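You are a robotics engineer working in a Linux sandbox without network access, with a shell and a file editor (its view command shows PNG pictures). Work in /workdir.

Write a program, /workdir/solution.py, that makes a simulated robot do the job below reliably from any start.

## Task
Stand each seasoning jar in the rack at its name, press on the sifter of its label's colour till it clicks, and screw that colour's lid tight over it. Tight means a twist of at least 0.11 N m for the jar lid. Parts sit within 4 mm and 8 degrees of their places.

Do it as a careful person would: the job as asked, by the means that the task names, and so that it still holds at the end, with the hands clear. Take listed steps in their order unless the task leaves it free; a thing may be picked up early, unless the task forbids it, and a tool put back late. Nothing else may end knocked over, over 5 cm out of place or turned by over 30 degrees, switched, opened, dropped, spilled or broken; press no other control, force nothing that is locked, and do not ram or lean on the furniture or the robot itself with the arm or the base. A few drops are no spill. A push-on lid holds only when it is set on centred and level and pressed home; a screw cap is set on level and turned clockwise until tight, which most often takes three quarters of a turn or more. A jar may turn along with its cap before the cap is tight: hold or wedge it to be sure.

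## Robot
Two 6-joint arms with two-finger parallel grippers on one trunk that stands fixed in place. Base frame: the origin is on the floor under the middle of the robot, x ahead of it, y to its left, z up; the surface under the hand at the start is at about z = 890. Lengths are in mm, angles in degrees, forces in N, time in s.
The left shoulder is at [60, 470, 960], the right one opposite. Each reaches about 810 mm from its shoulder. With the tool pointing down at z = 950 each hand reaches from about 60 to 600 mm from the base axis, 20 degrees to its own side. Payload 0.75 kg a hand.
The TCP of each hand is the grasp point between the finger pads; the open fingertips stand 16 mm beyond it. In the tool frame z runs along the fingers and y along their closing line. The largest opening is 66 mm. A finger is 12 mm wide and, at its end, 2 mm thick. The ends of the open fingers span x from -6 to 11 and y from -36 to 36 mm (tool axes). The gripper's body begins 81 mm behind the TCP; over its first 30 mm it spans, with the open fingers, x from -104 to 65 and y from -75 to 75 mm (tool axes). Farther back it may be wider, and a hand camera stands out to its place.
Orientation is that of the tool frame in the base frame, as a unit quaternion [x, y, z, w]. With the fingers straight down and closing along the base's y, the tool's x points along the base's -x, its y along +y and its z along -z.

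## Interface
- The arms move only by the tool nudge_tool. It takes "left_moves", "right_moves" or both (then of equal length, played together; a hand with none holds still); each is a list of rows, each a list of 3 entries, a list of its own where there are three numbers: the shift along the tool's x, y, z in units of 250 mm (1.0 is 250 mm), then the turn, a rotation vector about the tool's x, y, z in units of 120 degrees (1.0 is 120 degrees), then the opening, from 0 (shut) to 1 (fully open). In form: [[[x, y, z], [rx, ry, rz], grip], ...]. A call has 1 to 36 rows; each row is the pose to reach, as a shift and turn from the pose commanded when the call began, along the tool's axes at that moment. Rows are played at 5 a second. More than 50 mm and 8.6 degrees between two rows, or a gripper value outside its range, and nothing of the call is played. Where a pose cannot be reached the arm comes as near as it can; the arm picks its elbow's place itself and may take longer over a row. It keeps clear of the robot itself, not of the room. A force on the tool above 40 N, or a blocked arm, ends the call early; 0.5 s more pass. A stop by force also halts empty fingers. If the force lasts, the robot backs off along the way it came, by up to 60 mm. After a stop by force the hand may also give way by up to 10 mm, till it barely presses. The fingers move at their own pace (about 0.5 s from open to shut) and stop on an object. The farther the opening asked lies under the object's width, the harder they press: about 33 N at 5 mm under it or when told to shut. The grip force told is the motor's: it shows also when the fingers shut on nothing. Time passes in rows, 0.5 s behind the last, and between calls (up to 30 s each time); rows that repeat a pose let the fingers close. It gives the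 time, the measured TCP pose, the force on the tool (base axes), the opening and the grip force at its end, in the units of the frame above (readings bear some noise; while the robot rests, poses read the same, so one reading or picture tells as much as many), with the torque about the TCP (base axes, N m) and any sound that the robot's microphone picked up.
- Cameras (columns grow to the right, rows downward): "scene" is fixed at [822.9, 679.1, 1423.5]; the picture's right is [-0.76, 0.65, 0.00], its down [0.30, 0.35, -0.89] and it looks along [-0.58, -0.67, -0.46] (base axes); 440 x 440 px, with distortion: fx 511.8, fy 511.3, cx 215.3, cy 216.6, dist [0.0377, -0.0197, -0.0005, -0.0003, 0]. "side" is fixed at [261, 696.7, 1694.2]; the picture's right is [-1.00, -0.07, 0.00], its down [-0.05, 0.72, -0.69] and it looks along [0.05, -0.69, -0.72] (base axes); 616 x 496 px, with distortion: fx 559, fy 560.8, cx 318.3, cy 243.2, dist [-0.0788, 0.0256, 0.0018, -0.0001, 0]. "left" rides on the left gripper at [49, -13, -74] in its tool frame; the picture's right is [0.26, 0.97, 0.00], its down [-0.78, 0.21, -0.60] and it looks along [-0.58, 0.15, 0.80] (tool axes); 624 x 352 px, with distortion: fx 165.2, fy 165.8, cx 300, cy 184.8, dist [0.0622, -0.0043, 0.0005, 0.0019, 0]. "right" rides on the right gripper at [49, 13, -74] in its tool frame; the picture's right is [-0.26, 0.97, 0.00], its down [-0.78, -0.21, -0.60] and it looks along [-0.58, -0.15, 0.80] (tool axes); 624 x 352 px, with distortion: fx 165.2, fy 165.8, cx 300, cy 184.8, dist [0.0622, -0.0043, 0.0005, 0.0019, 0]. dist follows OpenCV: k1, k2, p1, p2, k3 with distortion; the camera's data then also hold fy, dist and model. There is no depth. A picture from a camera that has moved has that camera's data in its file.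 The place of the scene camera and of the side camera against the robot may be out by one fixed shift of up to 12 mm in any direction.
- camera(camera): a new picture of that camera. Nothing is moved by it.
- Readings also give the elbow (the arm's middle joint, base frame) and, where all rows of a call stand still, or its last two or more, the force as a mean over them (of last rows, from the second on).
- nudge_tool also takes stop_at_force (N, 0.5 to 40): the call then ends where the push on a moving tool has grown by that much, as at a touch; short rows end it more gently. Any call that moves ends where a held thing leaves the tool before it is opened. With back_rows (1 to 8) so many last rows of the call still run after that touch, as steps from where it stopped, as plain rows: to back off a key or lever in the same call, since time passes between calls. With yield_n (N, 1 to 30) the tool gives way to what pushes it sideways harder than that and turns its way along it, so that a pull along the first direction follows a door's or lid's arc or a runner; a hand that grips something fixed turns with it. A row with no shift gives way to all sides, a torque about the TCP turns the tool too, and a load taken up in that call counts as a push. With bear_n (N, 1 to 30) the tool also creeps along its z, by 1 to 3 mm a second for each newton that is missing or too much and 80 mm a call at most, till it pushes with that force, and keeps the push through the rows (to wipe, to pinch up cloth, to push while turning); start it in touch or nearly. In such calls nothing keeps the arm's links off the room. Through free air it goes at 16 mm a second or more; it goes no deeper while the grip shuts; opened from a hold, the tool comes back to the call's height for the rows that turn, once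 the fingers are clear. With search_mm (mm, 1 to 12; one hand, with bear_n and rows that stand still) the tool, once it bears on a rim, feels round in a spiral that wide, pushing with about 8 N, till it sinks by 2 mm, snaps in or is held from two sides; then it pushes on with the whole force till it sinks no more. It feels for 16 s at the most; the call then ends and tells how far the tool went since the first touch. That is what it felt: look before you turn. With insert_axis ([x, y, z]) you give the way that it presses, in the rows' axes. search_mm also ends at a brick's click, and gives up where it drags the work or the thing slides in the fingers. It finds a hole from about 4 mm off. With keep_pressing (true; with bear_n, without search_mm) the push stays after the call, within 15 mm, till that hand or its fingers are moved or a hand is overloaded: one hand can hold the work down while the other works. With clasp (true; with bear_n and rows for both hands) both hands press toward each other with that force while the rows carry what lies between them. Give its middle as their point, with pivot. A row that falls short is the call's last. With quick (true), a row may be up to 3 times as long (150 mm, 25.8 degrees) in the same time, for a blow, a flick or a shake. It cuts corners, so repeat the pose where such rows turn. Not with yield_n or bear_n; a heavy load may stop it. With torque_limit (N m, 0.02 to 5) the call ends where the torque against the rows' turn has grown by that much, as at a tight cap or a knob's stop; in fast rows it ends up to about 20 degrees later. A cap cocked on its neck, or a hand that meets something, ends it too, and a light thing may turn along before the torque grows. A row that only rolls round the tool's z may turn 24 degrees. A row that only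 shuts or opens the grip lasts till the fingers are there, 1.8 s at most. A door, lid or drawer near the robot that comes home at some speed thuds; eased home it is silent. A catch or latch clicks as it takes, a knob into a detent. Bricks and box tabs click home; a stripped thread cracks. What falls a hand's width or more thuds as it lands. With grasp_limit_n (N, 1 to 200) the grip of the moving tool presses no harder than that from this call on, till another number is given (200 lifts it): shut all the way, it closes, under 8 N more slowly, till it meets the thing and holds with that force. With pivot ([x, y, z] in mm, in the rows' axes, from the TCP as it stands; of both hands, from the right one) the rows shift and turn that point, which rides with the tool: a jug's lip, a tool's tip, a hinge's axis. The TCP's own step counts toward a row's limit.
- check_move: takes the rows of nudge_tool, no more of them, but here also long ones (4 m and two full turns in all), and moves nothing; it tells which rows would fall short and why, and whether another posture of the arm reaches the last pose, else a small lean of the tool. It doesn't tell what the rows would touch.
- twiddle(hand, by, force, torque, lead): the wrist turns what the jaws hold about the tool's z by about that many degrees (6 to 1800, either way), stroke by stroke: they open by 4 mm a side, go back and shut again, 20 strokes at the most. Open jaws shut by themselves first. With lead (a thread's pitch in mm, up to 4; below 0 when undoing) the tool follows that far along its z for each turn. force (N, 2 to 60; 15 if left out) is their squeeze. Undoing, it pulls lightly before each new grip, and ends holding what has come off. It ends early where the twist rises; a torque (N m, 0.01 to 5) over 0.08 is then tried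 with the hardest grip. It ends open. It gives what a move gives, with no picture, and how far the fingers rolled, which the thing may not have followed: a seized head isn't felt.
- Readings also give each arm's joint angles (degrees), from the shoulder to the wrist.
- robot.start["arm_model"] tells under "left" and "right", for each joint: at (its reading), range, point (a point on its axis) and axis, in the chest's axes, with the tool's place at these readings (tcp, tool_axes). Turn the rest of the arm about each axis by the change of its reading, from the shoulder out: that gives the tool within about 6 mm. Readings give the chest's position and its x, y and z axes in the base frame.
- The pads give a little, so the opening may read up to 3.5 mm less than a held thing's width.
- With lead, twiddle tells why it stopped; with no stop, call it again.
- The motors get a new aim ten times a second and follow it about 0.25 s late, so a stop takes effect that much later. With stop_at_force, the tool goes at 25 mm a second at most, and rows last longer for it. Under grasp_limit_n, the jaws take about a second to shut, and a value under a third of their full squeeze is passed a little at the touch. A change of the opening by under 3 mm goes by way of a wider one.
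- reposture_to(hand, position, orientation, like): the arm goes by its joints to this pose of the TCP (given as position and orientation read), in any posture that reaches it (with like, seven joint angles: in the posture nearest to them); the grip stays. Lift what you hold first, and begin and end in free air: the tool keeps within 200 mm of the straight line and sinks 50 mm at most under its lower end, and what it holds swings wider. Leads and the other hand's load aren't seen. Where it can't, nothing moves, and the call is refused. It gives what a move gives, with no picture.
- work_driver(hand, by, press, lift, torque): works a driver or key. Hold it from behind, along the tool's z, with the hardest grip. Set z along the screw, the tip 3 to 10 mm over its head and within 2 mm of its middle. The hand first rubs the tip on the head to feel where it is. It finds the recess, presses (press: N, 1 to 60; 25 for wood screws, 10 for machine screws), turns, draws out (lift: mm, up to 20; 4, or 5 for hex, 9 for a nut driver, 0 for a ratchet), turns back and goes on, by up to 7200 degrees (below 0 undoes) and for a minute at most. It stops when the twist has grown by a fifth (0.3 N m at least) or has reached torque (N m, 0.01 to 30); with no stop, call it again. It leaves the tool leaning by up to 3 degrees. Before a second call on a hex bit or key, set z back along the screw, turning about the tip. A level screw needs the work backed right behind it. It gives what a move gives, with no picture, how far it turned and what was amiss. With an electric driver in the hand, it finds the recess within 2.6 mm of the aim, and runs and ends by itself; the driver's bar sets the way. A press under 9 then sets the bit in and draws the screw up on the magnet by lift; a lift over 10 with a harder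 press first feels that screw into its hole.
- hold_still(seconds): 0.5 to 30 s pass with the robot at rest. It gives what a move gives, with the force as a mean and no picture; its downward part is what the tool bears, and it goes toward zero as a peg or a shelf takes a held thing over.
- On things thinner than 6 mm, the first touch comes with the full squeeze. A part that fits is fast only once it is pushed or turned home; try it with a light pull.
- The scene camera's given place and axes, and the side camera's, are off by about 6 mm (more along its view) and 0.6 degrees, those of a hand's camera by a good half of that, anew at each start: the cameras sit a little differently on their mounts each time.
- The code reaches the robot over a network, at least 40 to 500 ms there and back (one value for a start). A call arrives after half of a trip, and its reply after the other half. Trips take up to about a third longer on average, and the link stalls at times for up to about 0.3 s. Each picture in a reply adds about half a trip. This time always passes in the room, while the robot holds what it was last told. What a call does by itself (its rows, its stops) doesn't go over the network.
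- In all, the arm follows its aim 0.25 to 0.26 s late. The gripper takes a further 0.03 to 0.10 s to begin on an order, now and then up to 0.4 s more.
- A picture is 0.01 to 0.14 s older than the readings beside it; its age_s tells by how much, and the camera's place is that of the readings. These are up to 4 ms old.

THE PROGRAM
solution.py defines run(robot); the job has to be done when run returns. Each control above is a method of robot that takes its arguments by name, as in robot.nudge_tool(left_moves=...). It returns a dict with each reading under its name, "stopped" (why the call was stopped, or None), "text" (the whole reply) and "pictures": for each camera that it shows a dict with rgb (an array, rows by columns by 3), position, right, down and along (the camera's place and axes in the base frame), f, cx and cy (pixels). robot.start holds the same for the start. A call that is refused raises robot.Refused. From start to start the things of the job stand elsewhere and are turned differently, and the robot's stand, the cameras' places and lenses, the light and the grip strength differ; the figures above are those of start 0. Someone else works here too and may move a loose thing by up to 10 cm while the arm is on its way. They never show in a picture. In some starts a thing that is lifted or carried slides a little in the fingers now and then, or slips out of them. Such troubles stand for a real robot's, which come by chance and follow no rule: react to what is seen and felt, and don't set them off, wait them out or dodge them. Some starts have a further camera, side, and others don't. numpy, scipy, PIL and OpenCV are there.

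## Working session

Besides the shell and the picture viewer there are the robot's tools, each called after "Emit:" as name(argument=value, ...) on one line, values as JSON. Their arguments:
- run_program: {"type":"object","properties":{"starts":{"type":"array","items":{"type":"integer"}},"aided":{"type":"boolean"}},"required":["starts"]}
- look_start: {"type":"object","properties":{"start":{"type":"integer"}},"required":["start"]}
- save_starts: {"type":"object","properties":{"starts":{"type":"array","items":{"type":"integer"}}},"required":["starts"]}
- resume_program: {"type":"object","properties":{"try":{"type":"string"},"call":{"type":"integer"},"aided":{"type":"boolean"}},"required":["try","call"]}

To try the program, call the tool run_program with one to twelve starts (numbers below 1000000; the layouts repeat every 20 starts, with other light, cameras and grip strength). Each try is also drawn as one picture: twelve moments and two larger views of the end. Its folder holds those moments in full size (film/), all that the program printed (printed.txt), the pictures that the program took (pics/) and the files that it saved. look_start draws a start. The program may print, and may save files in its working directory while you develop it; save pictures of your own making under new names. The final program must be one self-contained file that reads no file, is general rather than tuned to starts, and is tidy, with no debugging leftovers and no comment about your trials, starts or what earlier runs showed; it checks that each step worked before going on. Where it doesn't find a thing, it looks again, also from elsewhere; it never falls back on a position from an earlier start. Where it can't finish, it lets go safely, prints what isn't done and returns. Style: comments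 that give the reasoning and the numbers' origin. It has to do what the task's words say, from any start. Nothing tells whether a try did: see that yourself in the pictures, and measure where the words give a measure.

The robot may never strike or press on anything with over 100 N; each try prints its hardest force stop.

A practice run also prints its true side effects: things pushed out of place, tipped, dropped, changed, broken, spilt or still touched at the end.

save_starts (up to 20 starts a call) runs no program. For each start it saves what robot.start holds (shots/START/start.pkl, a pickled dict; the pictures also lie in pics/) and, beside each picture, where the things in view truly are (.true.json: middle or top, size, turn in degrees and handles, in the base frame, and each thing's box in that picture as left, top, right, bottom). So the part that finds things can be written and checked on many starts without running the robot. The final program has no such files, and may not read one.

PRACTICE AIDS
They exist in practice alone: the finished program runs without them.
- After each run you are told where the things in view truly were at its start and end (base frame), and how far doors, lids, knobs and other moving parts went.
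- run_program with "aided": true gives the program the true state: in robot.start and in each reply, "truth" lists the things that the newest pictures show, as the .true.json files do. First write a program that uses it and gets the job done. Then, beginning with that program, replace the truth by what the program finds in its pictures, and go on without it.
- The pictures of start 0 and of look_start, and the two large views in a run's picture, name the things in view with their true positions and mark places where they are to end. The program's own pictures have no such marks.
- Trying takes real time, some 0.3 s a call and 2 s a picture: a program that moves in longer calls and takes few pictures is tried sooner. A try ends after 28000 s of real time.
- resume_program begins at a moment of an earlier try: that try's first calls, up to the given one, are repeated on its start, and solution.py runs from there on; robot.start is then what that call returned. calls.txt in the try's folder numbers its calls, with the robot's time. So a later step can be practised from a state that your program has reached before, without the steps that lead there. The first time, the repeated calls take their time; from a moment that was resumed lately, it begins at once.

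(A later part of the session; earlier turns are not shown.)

```bash
cd /workdir && cat src/d_scene.py src/e_arm.py
```

```text
# ------------------------------------------------------------------------------------ filter

def spreads(shift, turn):
    """Six standard deviations from shifts in mm and turns in degrees, one or three of each."""
    return np.concatenate([np.broadcast_to(shift, 3), np.broadcast_to(turn, 3) * DEG])


class Scene:
    """An iterated Kalman filter over the poses of all frames."""

    def __init__(self):
        self.frames, self.things, self.cov = [], [], np.zeros((0, 0))

    def add(self, frame, doubt):
        frame.slot = slice(len(self.cov), len(self.cov) + 6)
        self.frames.append(frame)
        self.cov = np.pad(self.cov, (0, 6))
        self.loosen(frame, doubt)
        return frame

    def loosen(self, frame, doubt):
        """The frame may have moved by this much along and about its own axes."""
        self.cov[frame.slot, frame.slot] += np.diag(np.square(doubt))

    def put(self, frame, parent, local, doubt):
        """Forget where the frame was and start anew from this pose."""
        frame.parent, frame.local = parent, local
        self.cov[frame.slot] = self.cov[:, frame.slot] = 0
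        self.loosen(frame, doubt)

    def between(self, thing, camera):
        return thing.jacobian(len(self.cov)) - camera.jacobian(len(self.cov))

    def weigh(self, rows, misses, weights, so_far, scales):
        """The state's correction and covariance; outliers lose weight as the scale narrows."""
        step = np.zeros(len(self.cov))
        for scale in scales:
            robust = weights / (1 + ((misses - rows @ step) / scale) ** 2) ** 2
            system = np.eye(len(step)) + self.cov @ (rows.T @ (rows * robust[:, None]))
            step = np.linalg.solve(system, self.cov @ (rows.T @ (robust * misses)) - so_far)
        for frame in self.frames:
            frame.correct(step[frame.slot])
        cov = np.linalg.solve(system, self.cov)
        return step, (cov + cov.T) / 2

    def sighted(self, thing, camera, there, doubt):
        """Correct the state by a pose of the thing that was fitted to one view."""
        miss = inv(thing.world()) @ there
        rows = adjoint(inv(thing.world())) @ self.between(thing, camera)
        self.cov = self.weigh(rows, np.append(miss[:3, 3], turn_of(miss)), doubt**-2.0, 0, [np.inf])[1]

    def update(self, view, camera, things, screens):
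        """Correct the state by the edges of these things; the screens may hide them."""
        so_far, cov = np.zeros(len(self.cov)), self.cov
        for thing in things:
            thing.seen = thing.shown = 0.0
        for _ in range(4):
            view.pose = camera.world()
            rows, misses, weights, read = [], [], [], []
            for thing in things:
                sight = Sight(view, thing, screens)
                thing.shown = sight.share
                if not sight.share:
                    continue
                J = self.between(thing, camera)
                motion = sight.lock_on(J @ cov @ J.T)
                offset, clean = sight.offsets(motion)
                read.append((sight, sight.rows @ J, offset, clean))
                # A few chance edges must not drag a thing that isn't there.
                if clean @ sight.weights > 0.35 * sight.weights.sum():
                    # Edges scatter by 0.3 px and the shapes hold to 0.15 mm.  Errors of light
                    # and shape are common to a thing, so it counts for 25 samples at most.
                    noise = 0.3**2 + 0.15**2 * (sight.rows[:, :3] ** 2).sum(1)
                    weight = sight.weights * clean
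                    rows.append(read[-1][1])
                    misses.append(offset)
                    weights.append(weight / max(1.5, weight.sum() / 25) / noise)
            step = np.zeros(len(self.cov))
            if rows:
                step, cov = self.weigh(np.vstack(rows), np.concatenate(misses),
                                       np.concatenate(weights), so_far, (20, 6, 2, 1, 0.7, 0.7))
                so_far += step
            for sight, J, offset, clean in read:
                fits = clean & (np.abs(offset - J @ step) < 1.2)
                sight.thing.seen = fits @ sight.weights / sight.weights.sum()
            if all(np.abs(J @ step).max() < 0.5 for _, J, _, _ in read):
                break
        self.cov = cov
        view.pose = camera.world()


def standing(at, yaw=0.0):
    return pose((0, 0, yaw), (at[0], at[1], COUNTER))


def match(view, thing, screens, doubt):
    """Move a thing within its doubt to fit one view, and tell how sure the fit is (0 to 1)."""
    sight = Sight(view, thing, screens)
    if sight.share < 0.4:
        return 0.0
    root = thing.motion() * doubt
    thing.correct(np.linalg.solve(thing.motion(), sight.lock_on(root @ root.T)))
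    trial = Scene()
    trial.update(view, Frame(None, view.pose), [trial.add(thing, 0.4 * doubt)], screens)
    sight = Sight(view, thing, screens)
    if sight.share < 0.4:
        return 0.0
    # Short outlines fit by chance, so five samples' worth is counted as missing.
    found = thing.seen / (1 + 5 / sight.weights.sum())
    return min(found, sight.contrast(np.zeros((1, 6)), 1.5)[0])


def candidates(view, kind, colour, screens):
    """Things of a kind that may stand on the counter at a colour's patches, with their scores."""
    for pixel in view.blobs(colour):
        at = view.spot(pixel, COUNTER + kind.height / 2)
        if at is None or np.linalg.norm(at - view.pose[:3, 3]) > kind.in_sight:
            continue
        starts, doubt = [(at, 0.0)], spreads((4, 4, 0), 0)
        if kind is Jar:  # the patch may be the whole jar or only a label on its near side
            away = at[:2] - view.pose[:2, 3]
            starts = [(at[:2] + away / np.linalg.norm(away) * back, yaw * DEG)
                      for back in (0, 18) for yaw in (0, 30, 60)]
            doubt = spreads((7, 7, 0), (0, 0, 10))
        for start in starts:
            thing = kind(colour, standing(*start))
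            yield match(view, thing, screens, doubt), thing


def rack_candidates(view, screens):
    """Racks that fit a row of one patch of each colour, in any order and either way round."""
    spots = [[at[:2] for at in (view.spot(pixel, COUNTER + Rack.plate_z)
                                for pixel in view.blobs(colour)) if at is not None]
             for colour in HUES]
    places = (np.arange(4) - 1.5) * Rack.pitch
    for four in itertools.product(*spots):
        four = np.array(four)
        middle = four.mean(0)
        if np.abs(four - middle).max() > 3 * Rack.pitch:
            continue
        line = np.linalg.svd(four - middle)[2][0]
        for axis in (line, -line):
            order = np.argsort(four @ axis)
            stretch = (four[order] - middle) @ axis @ places / (places @ places)
            miss = four[order] - middle - stretch * places[:, None] * axis
            # An uncalibrated camera can stretch the row by a quarter, but leaves it straight.
            if 0.75 < stretch < 1.3 and np.abs(miss).max() < 12:
                eye = view.pose[:3, 3]
                at = eye + (np.append(middle, COUNTER + Rack.plate_z) - eye) / stretch
                rack = Rack([list(HUES)[k] for k in order],
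                            pose((0, 0, np.arctan2(axis[1], axis[0])), at)
                            @ pose(at=(0, -Rack.plate_y, -Rack.plate_z)))
                yield match(view, rack, screens, spreads(4, (5, 3, 1.5))), rack


def room(points, things, enough=20.0):
    """How far each set of points keeps from the things, up to enough; less near corners."""
    least = np.full(points.shape[:-1], enough)
    for thing in things:
        local = carry(inv(thing.world()), points)
        near = ((local[..., 2] < thing.height + enough)
                & (np.abs(local[..., :2]) < thing.foot.max(0)[:2] + enough).all(-1))
        for planes in thing.solids:
            least[near] = np.minimum(least[near], (local[near] @ planes[:, :3].T + planes[:, 3]).max(-1))
    return least.min(-1)
# -------------------------------------------------------------------------------------- arms

OPEN = 66.0  # the largest opening
REACH = 596.0  # shoulder to wrist; the elbow is straight at 606
# The joints' springs (N mm per radian), and how exactly each comes to rest on a small step.
STIFFNESS = np.array([43, 265, 227, 10.4, 37.1, 10.4]) * 1000
SCATTER = np.array([0.1, 0.2, 0.2, 0.08, 0.08, 0.12]) * DEG


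def give(q):
    """How far each joint sags below its aim, and the half width of its friction's dead band.

    Both were measured by comparing aims and readings.  Shoulder and elbow bear the part of the
    arm's weight that the motors don't make up for, and their friction grows with it.
    """
    frames = links(q)
    down = np.cross(frames[1][:3, 1], (0, 0, 1))  # a lever along this turns the joints downward
    elbow = down @ (1.48 * frames[2][:3, 2] + 1.5 * frames[6][:3, 2] - 1.62 * frames[6][:3, 0])
    shoulder = elbow + 3.57 * down @ frames[1][:3, 2]
    sag = -np.array([0, shoulder, elbow, 0, 0, 0]) * 1000 / STIFFNESS
    band = [0.22, 0.14 + 0.096 * abs(shoulder), 0.14 + 0.118 * abs(elbow), 0.16, 0.16, 0.28]
    return sag, np.array(band) * DEG


def read_pose(reply, side):
    T = pose(at=reply[side + "_position"])
    T[:3, :3] = Rotation.from_quat(reply[side + "_orientation"]).as_matrix()
    return T


def refined(q, told, doubt):
    """Joint angles, known to a doubt, drawn toward a reading of the TCP from the shoulder."""
    now, scale = links(q)[-1], 1 / spreads(0.1, 0.05)
    J = scale[:, None] * adjoint(pose(at=-now[:3, 3])) @ screws(q)
    miss = scale * np.append(told[:3, 3] - now[:3, 3], turn_of(told @ inv(now)))
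    return q + np.linalg.solve(J.T @ J + np.eye(6) / doubt**2, J.T @ miss)


def read_joints(reply, side):
    """The six joint angles.  They come rounded to 0.1 degrees; the TCP's reading refines them."""
    q = np.delete(reply[side + "_joint angles"], 2) * DEG  # the third of the seven is a dummy
    if side == "left":
        q *= (-1, 1, 1, -1, 1, -1)  # that arm counts its rolls the other way round
    return refined(q, pose(at=-SHOULDER[side]) @ read_pose(reply, side), 0.03 * DEG)


def blend(a, b, share):
    """The pose that share of the way from a to b."""
    T = pose(turn_of(b @ inv(a)) * share) @ a
    T[:3, 3] = a[:3, 3] + (b[:3, 3] - a[:3, 3]) * share
    return T


def raised(T, by):
    return pose(at=(0, 0, by)) @ T


def apart(a, b):
    """How far two poses lie apart; a turn counts as in the rows' limit, 8.6 degrees as 50 mm."""
    return max(np.linalg.norm(b[:3, 3] - a[:3, 3]), np.linalg.norm(turn_of(b @ inv(a))) * 333)


class Trouble(Exception):
    """A step went otherwise than planned."""


class Arm:
    """One arm, moved by where its hand truly is.  Sag and friction are allowed for by joint."""

    def __init__(self, robot, side, scene):
        self.robot, self.side, self.scene = robot, side, scene
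        # The errors to expect: 2 to 6 degrees at the hand and some 3 mm in the camera's mount,
        # by the task; the hand's own frame takes the encoders' rounding, anew after each move.
        self.base = scene.add(Frame(None, pose(at=SHOULDER[side])), spreads(4, (0.4, 0.4, 0)))
        self.joints = scene.add(Joints(self.base), np.full(6, 3 * DEG))
        self.tool = scene.add(Frame(self.joints), np.zeros(6))
        self.mount = inv(read_pose(robot.start, side)) @ View(robot.start["pictures"][side]).pose
        self.camera = scene.add(Frame(self.tool, self.mount), spreads(3, 0.35))
        self.fingers = Fingers(self.tool)
        self.opening, self.load, self.heard, self.calibrated = OPEN, None, "", False
        self.take(robot.start)
        self.aim = self.joints.read + give(self.joints.read)[0]

    def take(self, reply):
        """Take over the readings of a reply."""
        before = self.tool.world()
        self.joints.read = read_joints(reply, self.side)
        self.joints.correct(np.zeros(6))
        self.fingers.open_to(reply[self.side + "_finger_gap"])
        self.scene.put(self.tool, self.joints, np.eye(4), spreads(0.25, 0.06))
        # The errors change a little with posture, the more the farther the arm has gone.
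        gone = np.linalg.norm((self.tool.world() - before)[:3] * (150, 150, 150, 1))
        self.scene.loosen(self.joints, np.full(6, 0.003 * np.sqrt(gone) * DEG))
        self.reply = reply
        self.heard += str(reply.get("heard") or "")

    def picture(self):
        """A new view from the hand's camera, placed by the filter."""
        view = View(self.robot.camera(camera=self.side)["pictures"][self.side])
        view.pose = self.camera.world()
        return view

    def stretch(self, T):
        """The distance from shoulder to wrist with the TCP at T."""
        return np.linalg.norm(T[:3, 3] - HAND * T[:3, 2] - self.base.local[:3, 3])

    def bearing(self, at):
        return np.arctan2(*(at[:2] - SHOULDER[self.side][:2])[::-1])

    def within_reach(self, T):
        """T, drawn level toward the shoulder as far as the arm's length demands."""
        wrist = T[:3, 3] - HAND * T[:3, 2] - self.base.local[:3, 3]
        spare = np.sqrt((REACH + 3) ** 2 - wrist[2] ** 2) / np.hypot(*wrist[:2]) - 1
        return pose(at=np.append(wrist[:2] * min(spare, 0), 0)) @ T

    def readings_for(self, T):
        local = inv(self.base.local) @ self.within_reach(T) @ inv(self.tool.local)
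        return joints_for(local) - self.joints.error

    def wind_up(self):
        """How far each joint's aim pulls on it now."""
        return self.aim - self.joints.read - give(self.joints.read)[0]

    def play(self, aims, opening=None, free=True, **options):
        """Send the joints' aims as rows.  Free: the hand touches nothing at the end."""
        self.opening = self.opening if opening is None else opening
        steps = [q for a, b in zip([self.aim] + aims, aims)
                 for q in np.linspace(a, b, 2 + int(apart(links(a)[-1], links(b)[-1]) / 45))[1:]]
        for first in range(0, len(steps), 36):
            some, start = steps[first:first + 36], inv(links(self.aim)[-1])
            rows = [[(T[:3, 3] / 250).tolist(), (turn_of(T) / DEG / 120).tolist(), self.opening / OPEN]
                    for T in (start @ links(q)[-1] for q in some)]
            self.take(self.robot.nudge_tool(**{self.side + "_moves": rows}, **options))
            self.aim = some[-1]
            if self.reply["stopped"]:
                break
        if free or self.reply["stopped"]:
            # A free joint rests within its dead band, so any more is an error of the reckoning.
            pull, band = self.wind_up(), give(self.joints.read)[1]
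            self.aim = self.aim - pull + np.clip(pull, -band, band)
        if self.load and not self.holds(self.load):
            raise Trouble(f"the {self.load} left the fingers")
        if self.reply["stopped"] and "torque_limit" not in options:
            raise Trouble(f"the {self.side} arm was stopped: {self.reply['stopped']}")

    def holds(self, part):
        """The opening may read 3.5 mm under a held thing's width, by the task."""
        return -5 < self.fingers.gap - 2 * part.radius < 4

    def aims_along(self, poses, push=0.0):
        """Aims that lead through the poses, pressing down with a force (N) at the TCP."""
        q, pull, aims = self.joints.read, self.wind_up(), []
        for T, force in zip(poses, np.broadcast_to(push, len(poses))):
            q, before = self.readings_for(T), q
            sag, band = give(q)
            pull = np.clip(pull + 4 * (q - before), -band, band)
            aims.append(q + sag + pull + self.pressing(T, force))
        return aims

    def pressing(self, T, force):
        """What the joints' aims must lead by, to press straight down at T."""
        wrench = np.array([0, 0, -force, *np.cross(T[:3, 3], (0, 0, -force))])
        return self.joints.motion().T @ wrench / STIFFNESS

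    def go(self, *way, pace=32.0, opening=None, free=True):
        """Go straight from pose to pose, easing in and out, by at most pace mm a row."""
        poses = []
        for a, b in zip((self.tool.world(),) + way, way):
            count = int(1.5 * apart(a, b) / pace + 0.9)
            poses += [blend(a, b, s * s * (3 - 2 * s)) for s in np.arange(1, count + 1) / max(count, 1)]
        self.play(self.aims_along(poses + [way[-1]]), opening, free)

    def grip(self, opening, free=True, **options):
        """Move the fingers alone."""
        self.play([self.aim] * 2, opening, free, **options)

    def step(self, change):
        """Turn some joints by small angles, and ease the others off so that they stay put."""
        q = self.joints.read + change
        sag, band = give(q)
        aim = q + sag + np.where(change != 0, np.sign(change) * band, 0.4 * self.wind_up())
        count = 1 + int(np.abs(aim - self.aim).max() / (0.7 * DEG))
        return list(np.linspace(self.aim, aim, count + 1)[1:]) + [aim]

    def settle(self, body, goal, tolerance):
        """Bring the hand, or what it holds, to a pose within tolerances along the goal's axes.

        Each joint that moves stops a little off, so each try moves only the set of joints that
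        is likely to leave the least error.  Returns that error, in tolerances.
        """
        for attempt in range(7):
            now = body.world()
            miss = np.append(goal[:3, 3] - now[:3, 3], turn_of(goal @ inv(now)))
            scale = np.kron(np.eye(2), goal[:3, :3].T) / tolerance[:, None]
            miss, J = scale @ miss, scale @ adjoint(pose(at=-now[:3, 3])) @ self.joints.motion()
            if np.abs(miss).max() < 1 or attempt == 6:
                return np.abs(miss).max()
            options = []
            for used in itertools.product((0, 1), repeat=6):
                # The damping keeps the steps short where the arm is nearly straight.
                K = J * used
                change = np.linalg.solve(K.T @ K + np.eye(6) / (4 * DEG) ** 2, K.T @ miss) * used
                if any(used):
                    options.append((np.sum((miss - J @ change) ** 2) + np.sum((K * SCATTER) ** 2), change))
            self.play(self.step(min(options, key=lambda option: option[0])[1]))

    def shoulder_arc(self, T, rise):
        """T turned about the shoulder's level axis until it is higher by rise (mm).

        The counter is about as high as the shoulder, so this one joint moves the hand nearly
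        straight up and down, while friction holds all that the other five have lined up.
        """
        out = T[:3, 3] - self.base.local[:3, 3]
        axis = np.cross(out, (0, 0, 1)) / np.hypot(*out[:2])
        hub = self.base.local[:3, 3]
        return pose(axis * rise / np.hypot(*out[:2]), hub) @ pose(at=-hub) @ T

    def dip(self, by, free=True):
        """Lower the hand by the shoulder alone."""
        lever = np.hypot(*(self.tool.world()[:2, 3] - self.base.local[:2, 3]))
        self.play(self.step(np.array([0, by / lever, 0, 0, 0, 0])), free=free)
```

```bash
cd /workdir && cat src/f_bench.py src/g_plan.py
```

```text
# ----------------------------------------------------------------------------------- looking

# Where the left hand looks from (TCP, heading and lean in degrees); the right one mirrors it.
# Together the views cover the counter within reach, from above all that stands there, and
# their postures differ enough to show each joint's error.  The first ones span the middle.
STATIONS = [((360, 130, 1120), -20, 25), ((440, 130, 1110), -15, 25), ((400, 60, 1060), -70, 30),
            ((290, 130, 1080), -20, 10), ((280, 300, 1080), -20, 10), ((350, 340, 1090), -10, 15),
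            ((420, 340, 1090), -10, 20), ((490, 320, 1080), -10, 30)]
PARKED = ((300, 380, 1080), -20, 10)  # clear of the other arm's work
CRUISE = 1005.0  # the lowest TCP on a way: a hand passes over crockery, a jar over the rack
CHANCE, SURE = 0.35, 0.3  # the share of its edges that a wrong fit finds; the belief to act on


def station(side, at, heading, lean):
    sign = 1 if side == "left" else -1
    return tool_pose(np.multiply(at, (1, sign, 1)), sign * heading * DEG, lean * DEG)


class Bench:
    """The two arms, and what their cameras have shown of the things on the counter."""

    def __init__(self, robot):
        self.scene = Scene()
        self.arms = [Arm(robot, side, self.scene) for side in SHOULDER]
        self.rack, self.parts = None, {}  # parts by kind and colour
        self.ground = []  # places where things have stood, so that the counter lies between them

    def things(self, but=None):
        return [thing for thing in [self.rack, *self.parts.values()] if thing and thing is not but]

    def travel(self, arm, goal, opening=None):
        """Go to a pose, as low as the things between allow: a slipping load then falls least."""
        for other in self.arms:
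            if other is not arm:
                self.park(other)
        points = arm.fingers.points(max(arm.opening, opening or 0))
        if arm.load:
            points = np.vstack([points, carry(arm.load.local, arm.load.foot)])
        start = arm.tool.world()
        for height in np.arange(CRUISE, CRUISE + 120, 8):
            a, b = (raised(T, max(0, height - T[2, 3])) for T in (start, goal))
            way = [arm.within_reach(blend(a, b, s)) for s in np.linspace(0, 1, 30)]
            if room(np.array([carry(T, points) for T in way]), self.things(arm.load)).min() > 13:
                break
        arm.go(a, b, goal, opening=opening)

    def park(self, arm):
        now, goal = arm.tool.world(), station(arm.side, *PARKED)
        if apart(now, goal) > 80:
            arm.go(raised(now, max(0, goal[2, 3] - now[2, 3])), goal)

    def look(self, arm):
        """Take a picture, correct all that it shows, and seek what is missing in it."""
        view = arm.picture()
        if arm.opening > 0:
            self.scene.update(view, arm.camera, [arm.fingers], [])
        if not (arm.calibrated and self.rack.belief):
            self.find_rack(arm, view)
        if not arm.calibrated:
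            return
        near = [thing for thing in self.things() if thing.in_sight > np.linalg.norm(
            carry(thing.world(), np.array([0, 0, thing.height / 2])) - view.pose[:3, 3])]
        for thing in self.things():
            thing.seen = thing.shown = 0.0
        self.scene.update(view, arm.camera, near, self.things() + [arm.fingers])
        for thing in near:
            gone = thing.shown > 0.6 and thing.seen < 0.2
            thing.belief = 0 if gone else np.clip(thing.belief + thing.shown * (thing.seen - CHANCE), 0, 1)
        self.discover(arm, view)

    def find_rack(self, arm, view):
        """The rack lies level on the counter, so one view of it also places the camera."""
        fits = rack_candidates(view, self.held_by(self.rack) + [arm.fingers])
        score, found = max(fits, key=lambda fit: fit[0], default=(0, None))
        if score < 0.55:  # the plates alone, with the pockets on the wrong side, score about half
            return
        there = found.world()
        if not self.rack:
            self.rack = self.scene.add(found, np.zeros(6))
        if not self.rack.belief:
            self.scene.put(self.rack, None, standing(there[:3, 3], yaw_of(there)),
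                           spreads((50, 50, 0), (0, 0, 10)))
        self.scene.sighted(self.rack, arm.camera, there, spreads(2, (2, 1, 0.7)))
        view.pose, arm.calibrated, self.rack.belief = arm.camera.world(), True, SURE

    def held_by(self, thing):
        return [part for part in self.parts.values() if thing and part.parent is thing]

    def outdoes(self, key, score):
        """Whether a fit of this score says more about a part than all earlier pictures."""
        part = self.parts.get(key)
        return score - CHANCE > 0.1 + (0 if not part else np.inf if part.parent else part.belief)

    def discover(self, arm, view):
        """Seek the parts that are still unknown, in doubt, or gone from their places."""
        sure = [thing for thing in self.things() if thing.belief >= SURE or thing.parent]
        fits = [fit for key in itertools.product((Jar, Sifter, Lid), HUES)
                if self.parts.get(key) not in sure
                for fit in candidates(view, *key, sure + [arm.fingers])]
        for score, found in sorted(fits, key=lambda fit: -fit[0]):
            key, there = (type(found), found.colour), found.world()
            free = room(carry(there, np.array([[0, 0, 5.0]])), sure, 30.0) > found.radius - 4
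            if free and self.outdoes(key, score):
                if key not in self.parts:
                    self.parts[key] = self.scene.add(found, np.zeros(6))
                part, turn = self.parts[key], 20 if key[0] is Jar else 0
                self.scene.put(part, None, there, spreads((20, 20, 0), (0, 0, turn)))
                self.scene.sighted(part, arm.camera, there, spreads((2, 2, 50), (90, 90, 4)))
                part.belief = score - CHANCE
                sure.append(part)

    def look_from(self, arm, T):
        self.travel(arm, T, OPEN)
        self.look(arm)

    def look_at(self, at, turn):
        """Look at a place from the nearer arm, so that it shows ahead of the fingers."""
        arm = min(self.arms, key=lambda arm: np.linalg.norm(at - SHOULDER[arm.side]))
        heading = arm.bearing(at) + turn * DEG
        self.look_from(arm, tool_pose((at[0] - 60 * np.cos(heading), at[1] - 60 * np.sin(heading),
                                       COUNTER + 180), heading, 25 * DEG))

    def sweep(self):
        """Look from each station in turn; the caller stops when it has seen enough."""
        for arm in self.arms:
            for place in STATIONS:
                yield self.look_from(arm, station(arm.side, *place))

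    def survey(self):
        """Look over the whole counter.  Only the rack calibrates an arm, so it must be found."""
        for _ in range(2):
            list(self.sweep())
            if all(arm.calibrated for arm in self.arms):
                self.ground = [thing.world()[:2, 3] for thing in self.things() if thing.belief >= SURE]
                return
        raise Trouble("the rack was not found")

    def locate(self, find):
        """The thing that find() gives, once it is surely where it is thought to be."""
        for number, _ in enumerate(itertools.chain([None], self.sweep())):
            thing = find()
            if thing and (thing.belief or not number):
                for turn in (0, 45, -45):
                    if thing.belief < SURE:
                        self.look_at(thing.world()[:3, 3], turn)
                if thing.belief >= SURE:
                    return thing
        raise Trouble("it was not found")
# ---------------------------------------------------------------------------------- planning

PINCH = (4, 0, 10)  # where the pads take a part, in the tool frame: near their tips
LEANS, HEADINGS = np.arange(0, 56, 5) * DEG, np.arange(72) * 5 * DEG
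# The hand's poses round a point that it pinches, by lean and heading.
GRIPS = np.array([[tool_pose((0, 0, 0), heading, lean) @ inv(pose(at=PINCH)) for heading in HEADINGS]
                  for lean in LEANS])


def cramped(space):
    """The cost of passing things closely; the hand's place is good to some 3 mm."""
    return np.where(space > 3, ((12 - space).clip(0) / 4) ** 2, np.inf)


class Planner(Bench):
    """Chooses arm and grip.  Neither arm spans the counter, unless its hand leans far out."""

    def postures(self, arm, part, at, lift):
        """By lean and heading, with the part at a pose: the arm's stretch when it has lifted
        the part, the hand's turn against the arm, and the room that the open hand has."""
        poses = raised(at, part.pinch) @ GRIPS
        wrist = poses[..., :3, 3] - HAND * poses[..., :3, 2] + (0, 0, lift) - arm.base.local[:3, 3]
        stretch = np.linalg.norm(wrist, axis=-1)
        turn = wrap(yaw_of(at) + HEADINGS - arm.bearing(at[:3, 3]))
        possible = (stretch < REACH) & (np.abs(turn) < 80 * DEG)
        hand = arm.fingers.points(part.opening)
        points = hand @ poses[possible][:, :3, :3].transpose(0, 2, 1) + poses[possible][:, None, :3, 3]
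        others = [thing for thing in self.things(part) if thing.parent is None
                  or np.linalg.norm((thing.world() - at)[:2, 3]) > 10]  # not what it goes onto
        space = np.zeros(possible.shape)
        space[possible] = np.minimum(room(points, others),
                                     points[:, hand[:, 2] < -40, 2].min(1) - COUNTER)
        return stretch, turn, space

    def strain(self, arm, part, at):
        """A nearly straight arm is hard to steer, and a folded one comes near its own base."""
        stretch, turn, space = self.postures(arm, part, at, 25)
        return ((np.maximum(stretch - 565, 280 - stretch).clip(0) / 15) ** 2
                + (turn / (45 * DEG)) ** 2 + cramped(space))

    def leg(self, arm, part, start, goal):
        """The best way for an arm to carry a part: its cost, the grip, and the part's turn."""
        # A lean of 25 degrees keeps the hand off the tall things behind, and the view open.
        cost = (self.strain(arm, part, start)[:, :, None] + self.strain(arm, part, goal)[:, None]
                + ((LEANS / DEG - 25)[:, None, None] / 10) ** 2)
        turns = HEADINGS - HEADINGS[:, None]
        if isinstance(part, Jar):  # it is square
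            cost[:, np.abs(wrap(turns, np.pi / 2)) > DEG] = np.inf
        lean, i, j = np.unravel_index(cost.argmin(), cost.shape)
        return cost.min(), raised(GRIPS[lean, i], part.pinch), pose((0, 0, turns[i, j]))

    def free_spots(self, part, arms):
        """Poses to put a part down in, with their costs, the best for these arms first.

        They lie among the places where parts have stood, and not behind the rack's middle,
        since the kitchen's other things stand there.
        """
        ground = np.array(self.ground)
        grid = np.array(list(itertools.product(*(np.arange(a - 10, b, 8) for a, b in
                                                 zip(ground.min(0), ground.max(0))))))
        edges = ConvexHull(ground).equations
        grid = grid[((grid @ edges[:, :2].T + edges[:, 2]).max(1) < 10)
                    & (grid[:, 0] < self.rack.world()[0, 3] - 20)]
        yaws = yaw_of(self.rack.world()) + np.array([0, 30, 60] if isinstance(part, Jar) else [0]) * DEG
        spots = np.array([standing(at, yaw) for at in grid for yaw in yaws])
        feet = np.array([carry(spot, part.foot) for spot in spots])
        tight = cramped(room(feet, self.things(part)) - 4)
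        far = np.max([np.linalg.norm(spots[:, :3, 3] - SHOULDER[arm.side], axis=1) for arm in arms], 0)
        order = np.argsort(tight + ((far - 560).clip(0) / 60) ** 2)
        return [(tight[k], spots[k]) for k in order if tight[k] < np.inf]

    def plan(self, part, goal):
        """Arm, grip, turn, and a spot on the counter if the part has to change hands there."""
        start, ways = part.world(), []
        for arm in self.arms:
            cost, grip, turn = self.leg(arm, part, start, goal)
            ways.append((cost, arm, grip, turn, None))
        if min(way[0] for way in ways) > 6:
            first, second = (min(self.arms, key=lambda arm: arm.stretch(T)) for T in (start, goal))
            for tight, spot in self.free_spots(part, (first, second))[:36:3]:
                cost, grip, turn = self.leg(first, part, start, spot)
                cost += 4 + tight + self.leg(second, part, spot, goal)[0]
                ways.append((cost, first, grip, turn, spot))
        cost, *way = min(ways, key=lambda way: way[0])
        if cost == np.inf:
            raise Trouble(f"no hand can take the {part} to its place")
        return way

    def plan_strokes(self, lid):
        """Arm, grip at the start of a stroke, and the stroke's angle, for the fewest strokes."""
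        ways, sink = [], lid.local[2, 3] - LID_HOME
        for arm in self.arms:
            at = pose((0, 0, arm.bearing(lid.world()[:3, 3])), lid.world()[:3, 3])
            stretch, _, space = self.postures(arm, lid, raised(at, -sink), sink)
            for lean, fine in enumerate((stretch < REACH - 8) & (space > 5)):
                # Up to 13 steps, 65 degrees, to either side of the arm's own direction.
                ahead, behind = (np.argmin(np.append(fine[side * np.arange(14)], False)) - 1
                                 for side in (1, -1))
                if ahead + behind >= 6:
                    ways.append((144 / (ahead + behind) + LEANS[lean] / (12 * DEG), arm,
                                 inv(lid.world()) @ raised(at, lid.pinch) @ GRIPS[lean, ahead],
                                 HEADINGS[ahead + behind]))
        if not ways:
            raise Trouble(f"no hand can turn the {lid}")
        return min(ways, key=lambda way: way[0])[1:]
```

```bash
cd /workdir && cat src/h_job.py
```

```text
# --------------------------------------------------------------------------------------- job

HOVER = 45.0  # above a grip, the whole part shows ahead of the fingers
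# Heights over the jar's underside, measured in pictures: the underside of a sifter that has
# clicked, and that of a lid where it meets the thread and where it is tight.
SIFTER_HOME, THREAD_START, LID_HOME = 70.4, 65.5, 58.5
PITCH = 3.4


def swung(T, axis, angle):
    """T turned about the upright line through a point."""
    return pose((0, 0, angle), axis) @ pose(at=-axis) @ T


class Job(Planner):
    def part(self, kind, colour):
        return self.locate(lambda: self.parts.get((kind, colour)))

    def check(self, arm, part, doubt):
        """Look whether a part is where it is thought to be, give or take a doubt."""
        for widen in (1, 3):
            self.scene.loosen(part, doubt * widen)
            self.look(arm)
            if part.seen > CHANCE:
                return
        part.belief = 0
        raise Trouble(f"the {part} is not where it was thought to be")

    def approach(self, arm, part, grip):
        """Bring the open fingers round a part.  Someone may move it while they are on the way."""
        planned = part.world()
        self.travel(arm, raised(planned @ grip, HOVER), part.opening)
        for height, tolerance in ((HOVER, 4), (0, 1.5)):
            self.check(arm, part, spreads((1.5, 1.5, 0), (0, 0, 2 * isinstance(part, Jar))))
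            moved = inv(planned) @ part.world()
            if np.linalg.norm(moved[:3, 3]) > 12 or abs(yaw_of(moved)) > 15 * DEG:
                raise Trouble(f"the {part} has been moved")
            arm.settle(arm.tool, arm.within_reach(raised(part.world() @ grip, height)),
                       spreads(tolerance, tolerance))
            if height:
                arm.go(part.world() @ grip, pace=15)

    def pick(self, arm, part, grip):
        self.approach(arm, part, grip)
        arm.grip(0, grasp_limit_n=200)
        if not arm.holds(part):
            part.belief = 0
            raise Trouble(f"the fingers missed the {part}")
        self.scene.put(part, arm.tool, inv(arm.tool.world()) @ part.world(), np.zeros(6))
        arm.load = part
        arm.go(raised(arm.tool.world(), 20), pace=15)
        self.check(arm, part, spreads(2, 3))

    def release(self, arm, parent, local, doubt):
        """Open the fingers and leave upward; the part now rests at this pose."""
        part, arm.load = arm.load, None
        self.scene.put(part, parent, local, doubt)
        arm.play(arm.aims_along([arm.tool.world()] * 2), free=False)  # else the hand springs off
        arm.grip(part.opening)
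        arm.go(raised(arm.tool.world(), 35), pace=15)

    def lower(self, arm, height):
        """Let the load down until its underside is at this height, and a little beyond."""
        for _ in range(3):
            left = arm.load.world()[2, 3] - height
            if left > 0.8:
                arm.go(raised(arm.tool.world(), -left - 1), pace=8, free=False)
        self.check(arm, arm.load, spreads(1, 1.5))
        return arm.load.world()[2, 3] - height < 3

    def set_down(self, arm, spot):
        part = arm.load
        self.travel(arm, raised(spot, 15) @ inv(part.local))
        self.check(arm, part, spreads(2, 3))
        arm.settle(part, raised(spot, 12), spreads(4, 2.5))
        self.lower(arm, COUNTER)
        now, turn = part.world(), 2 * isinstance(part, Jar)
        self.release(arm, None, standing(now[:3, 3], yaw_of(now)), spreads((3, 3, 0), (0, 0, turn)))
        self.look(arm)

    def fetch(self, part, goal):
        """Take a part in the hand that reaches goal(); gives that arm and the turned goal."""
        for _ in range(3):
            arm, grip, turn, spot = self.plan(self.locate(lambda: part), goal())
            self.pick(arm, part, grip)
            if spot is None:
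                return arm, lambda: goal() @ turn
            self.set_down(arm, spot @ turn)
        raise Trouble(f"the {part} did not get within reach")

    def line_up(self, arm, goal, rise, onto):
        """Hold the load so that a dip by rise brings it to goal(), which lies on a thing."""
        part = arm.load
        self.travel(arm, raised(goal(), rise + 14) @ inv(part.local))
        self.check(arm, part, spreads(2, 3))
        if max(thing.seen for thing in (onto, self.rack)) < CHANCE:
            self.rack.belief = 0
            raise Trouble(f"the {onto} is not where it was thought to be")
        arm.go(arm.shoulder_arc(goal(), rise) @ inv(part.local), pace=10)
        # A jar has 1.4 mm and 3 degrees of play in its pocket, and the caps no more on the jar.
        tolerance = spreads((0.5, 0.5, 2), (1.2, 1.2, 0.8 if isinstance(part, Jar) else 5))
        for _ in range(4):
            arm.settle(part, arm.shoulder_arc(goal(), rise), tolerance)
            self.check(arm, part, spreads(0.3, 0.5))
            miss = inv(arm.shoulder_arc(goal(), rise)) @ part.world()
            if np.abs(np.append(miss[:3, 3], turn_of(miss)) / tolerance).max() < 1.6:
                break
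        arm.heard = ""
        return part.world()[2, 3] - goal()[2, 3]

    def rack_jar(self, colour):
        jar, seat = self.part(Jar, colour), self.rack.seat(colour)
        self.locate(lambda: self.rack)
        arm, mouth = self.fetch(jar, lambda: raised(self.rack.world() @ seat, Rack.height - Rack.floor))
        for _ in range(4):
            arm.dip(self.line_up(arm, mouth, 6, self.rack) + 8, free=False)
            self.check(arm, jar, spreads(1, 1.5))
            if jar.world()[2, 3] < mouth()[2, 3] - 3 and self.lower(arm, COUNTER + Rack.floor):
                self.release(arm, self.rack, seat, spreads((0.8, 0.8, 0.2), (0.3, 0.3, 2)))
                return self.confirm(arm, jar)
        raise Trouble(f"the {jar} does not go into its pocket")

    def confirm(self, arm, part):
        """See that a part has stayed where it was let go."""
        self.look(arm)
        if part.shown > 0.2 and part.seen < 0.25:
            self.lose(part)
            raise Trouble(f"the {part} did not stay in its place")

    def lose(self, part):
        now = part.world()
        self.scene.put(part, None, standing(now[:3, 3], yaw_of(now)), spreads((3, 3, 0), 0))
        part.belief = 0

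    def press_sifter(self, colour):
        sifter, jar = self.part(Sifter, colour), self.parts[Jar, colour]
        self.locate(lambda: self.rack)
        arm, mouth = self.fetch(sifter, lambda: raised(jar.world(), Jar.height))
        for _ in range(4):
            arm.dip(self.line_up(arm, mouth, 5, jar) + 4, free=False)
            resting = arm.aim
            for force in (4, 8, 12, 16):  # much more would slide the fingers down the sifter
                if "snap" not in arm.heard:
                    arm.play([resting + arm.pressing(arm.tool.world(), force)] * 3, free=False)
            arm.play(list(np.linspace(arm.aim, resting, 3)), free=False)
            if "snap" in arm.heard:
                self.release(arm, jar, pose(at=(0, 0, SIFTER_HOME)), spreads(0.3, (0.5, 0.5, 0)))
                return self.confirm(arm, sifter)
        raise Trouble(f"the {sifter} does not click")

    def screw_lid(self, colour):
        lid, jar = self.parts.get((Lid, colour)), self.parts[Jar, colour]
        self.locate(lambda: self.rack)
        if not lid or lid.parent is not jar:
            lid = self.part(Lid, colour)
            self.set_lid(lid, jar)
        self.tighten(lid, jar)

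    def set_lid(self, lid, jar):
        arm, thread = self.fetch(lid, lambda: raised(jar.world(), THREAD_START))
        rise = SIFTER_HOME + Sifter.height + 4 - THREAD_START
        for _ in range(4):
            arm.dip(self.line_up(arm, thread, rise, jar) + 3, free=False)
            self.check(arm, lid, spreads(1, 1.5))
            if lid.world()[2, 3] < thread()[2, 3] + 3:
                self.release(arm, jar, pose(at=(0, 0, THREAD_START)), spreads((0.5, 0.5, 1.5), (1, 1, 0)))
                return self.confirm(arm, lid)
        raise Trouble(f"the {lid} does not go over its jar")

    def tighten(self, lid, jar):
        """Turn the lid in strokes.  The square pocket keeps the jar from turning along."""
        arm, grip, stroke = self.plan_strokes(lid)
        self.approach(arm, lid, grip)
        stops = 0
        for _ in range(int(1200 * DEG / stroke) + 2):
            arm.grip(0, free=False, grasp_limit_n=GRIP_N)
            if not arm.holds(lid):
                raise Trouble(f"the fingers missed the {lid}")
            start, axis = arm.tool.world(), lid.world()[:3, 3]
            angles = np.linspace(0, stroke, int(stroke / (5 * DEG)) + 1)
            arm.play(arm.aims_along([raised(swung(start, axis, -a), -PITCH * a / (2 * np.pi))
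                                     for a in angles[1:]], 2), free=False, torque_limit=TWIST)
            turned = yaw_of(start @ inv(arm.tool.world()))
            stops = stops + 1 if arm.reply["stopped"] else 0
            self.note_stroke(arm, lid, turned)
            arm.play(arm.aims_along([arm.tool.world()] * 2), free=False)
            arm.grip(lid.opening)
            lid.local[2, 3] = max(LID_HOME, lid.local[2, 3] - PITCH * turned / (2 * np.pi))
            if stops > 1 and turned < 30 * DEG and lid.local[2, 3] < LID_HOME + 1.5:
                return arm.go(raised(arm.tool.world(), 35), pace=15)
            home = lid.world() @ grip
            arm.play(arm.aims_along([swung(home, axis, -a) for a in
                                     np.linspace(turned, 0, int(abs(turned) / (7 * DEG)) + 2)] + [home]))
            self.check(arm, lid, spreads((0.2, 0.2, 0.5), 0))
            arm.settle(arm.tool, lid.world() @ grip, spreads(2, 2))
        raise Trouble(f"the {lid} does not come tight")

    def note_stroke(self, arm, lid, turned):
        pass

    def put_aside(self, arm):
        """Set the load on a free spot, turned as suits the arm."""
        part, now = arm.load, arm.tool.world()
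        for _, spot in self.free_spots(part, [arm]):
            for quarter in range(4):
                turned = spot @ pose((0, 0, quarter * np.pi / 2))
                T = turned @ inv(part.local)
                swing = yaw_of(T @ inv(now)) + arm.bearing(now[:3, 3]) - arm.bearing(T[:3, 3])
                if (abs(wrap(swing)) < 46 * DEG and arm.stretch(raised(T, 25)) < REACH - 20
                        and room(carry(T, arm.fingers.points(part.opening)), self.things(part)) > 8):
                    return self.set_down(arm, turned)
        raise Trouble(f"there is no room to put the {part} down")

    def free_hands(self):
        """After a trouble: put down what is still held, open, and rise clear."""
        for arm in self.arms:
            part = arm.load
            if part and arm.holds(part):
                self.put_aside(arm)
            elif part:
                arm.load = None
                self.lose(part)
            if arm.opening == 0:
                arm.grip(OPEN)
            if arm.tool.world()[2, 3] < CRUISE - 5:
                arm.go(raised(arm.tool.world(), CRUISE - arm.tool.world()[2, 3]), pace=15)

    def attempt(self, step, *arguments):
        """Try a step a few times, each time from free hands; tells whether it was done."""
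        for _ in range(5):
            try:
                self.free_hands()
                step(*arguments)
                return True
            except (Trouble, self.arms[0].robot.Refused) as trouble:
                print(f"{step.__name__} {' '.join(arguments)}: {trouble}")
        return False


GRIP_N, TWIST = 24, 0.2


def run(robot):
    job = Job(robot)
    if not job.attempt(job.survey):
        print("Not done: nothing was moved, since the rack was not found.")
        return
    seats = {colour: job.rack.world() @ job.rack.seat(colour) for colour in HUES}
    jars = [part.world() for part in job.parts.values() if isinstance(part, Jar)]
    # The pocket farthest from the jars is filled first, so that no jar need pass over another.
    # The lids farthest from both arms come first, as the hand needs the most room there.
    far_first = sorted(HUES, key=lambda c: -sum(np.linalg.norm((seats[c] - T)[:3, 3]) for T in jars))
    inner_first = sorted(HUES, key=lambda c: -min(arm.stretch(seats[c]) for arm in job.arms))
    failed = set()
    for step, colours, lack in ((job.rack_jar, far_first, "is not in the rack"),
                                (job.press_sifter, far_first, "has no sifter"),
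                                (job.screw_lid, inner_first, "has no tight lid")):
        for colour in colours:
            if colour not in failed and not job.attempt(step, colour):
                failed.add(colour)
                print(f"Not done: the {colour} jar {lack}; any later step on it is left out.")
    for arm in job.arms:
        job.attempt(lambda: job.park(arm))
```

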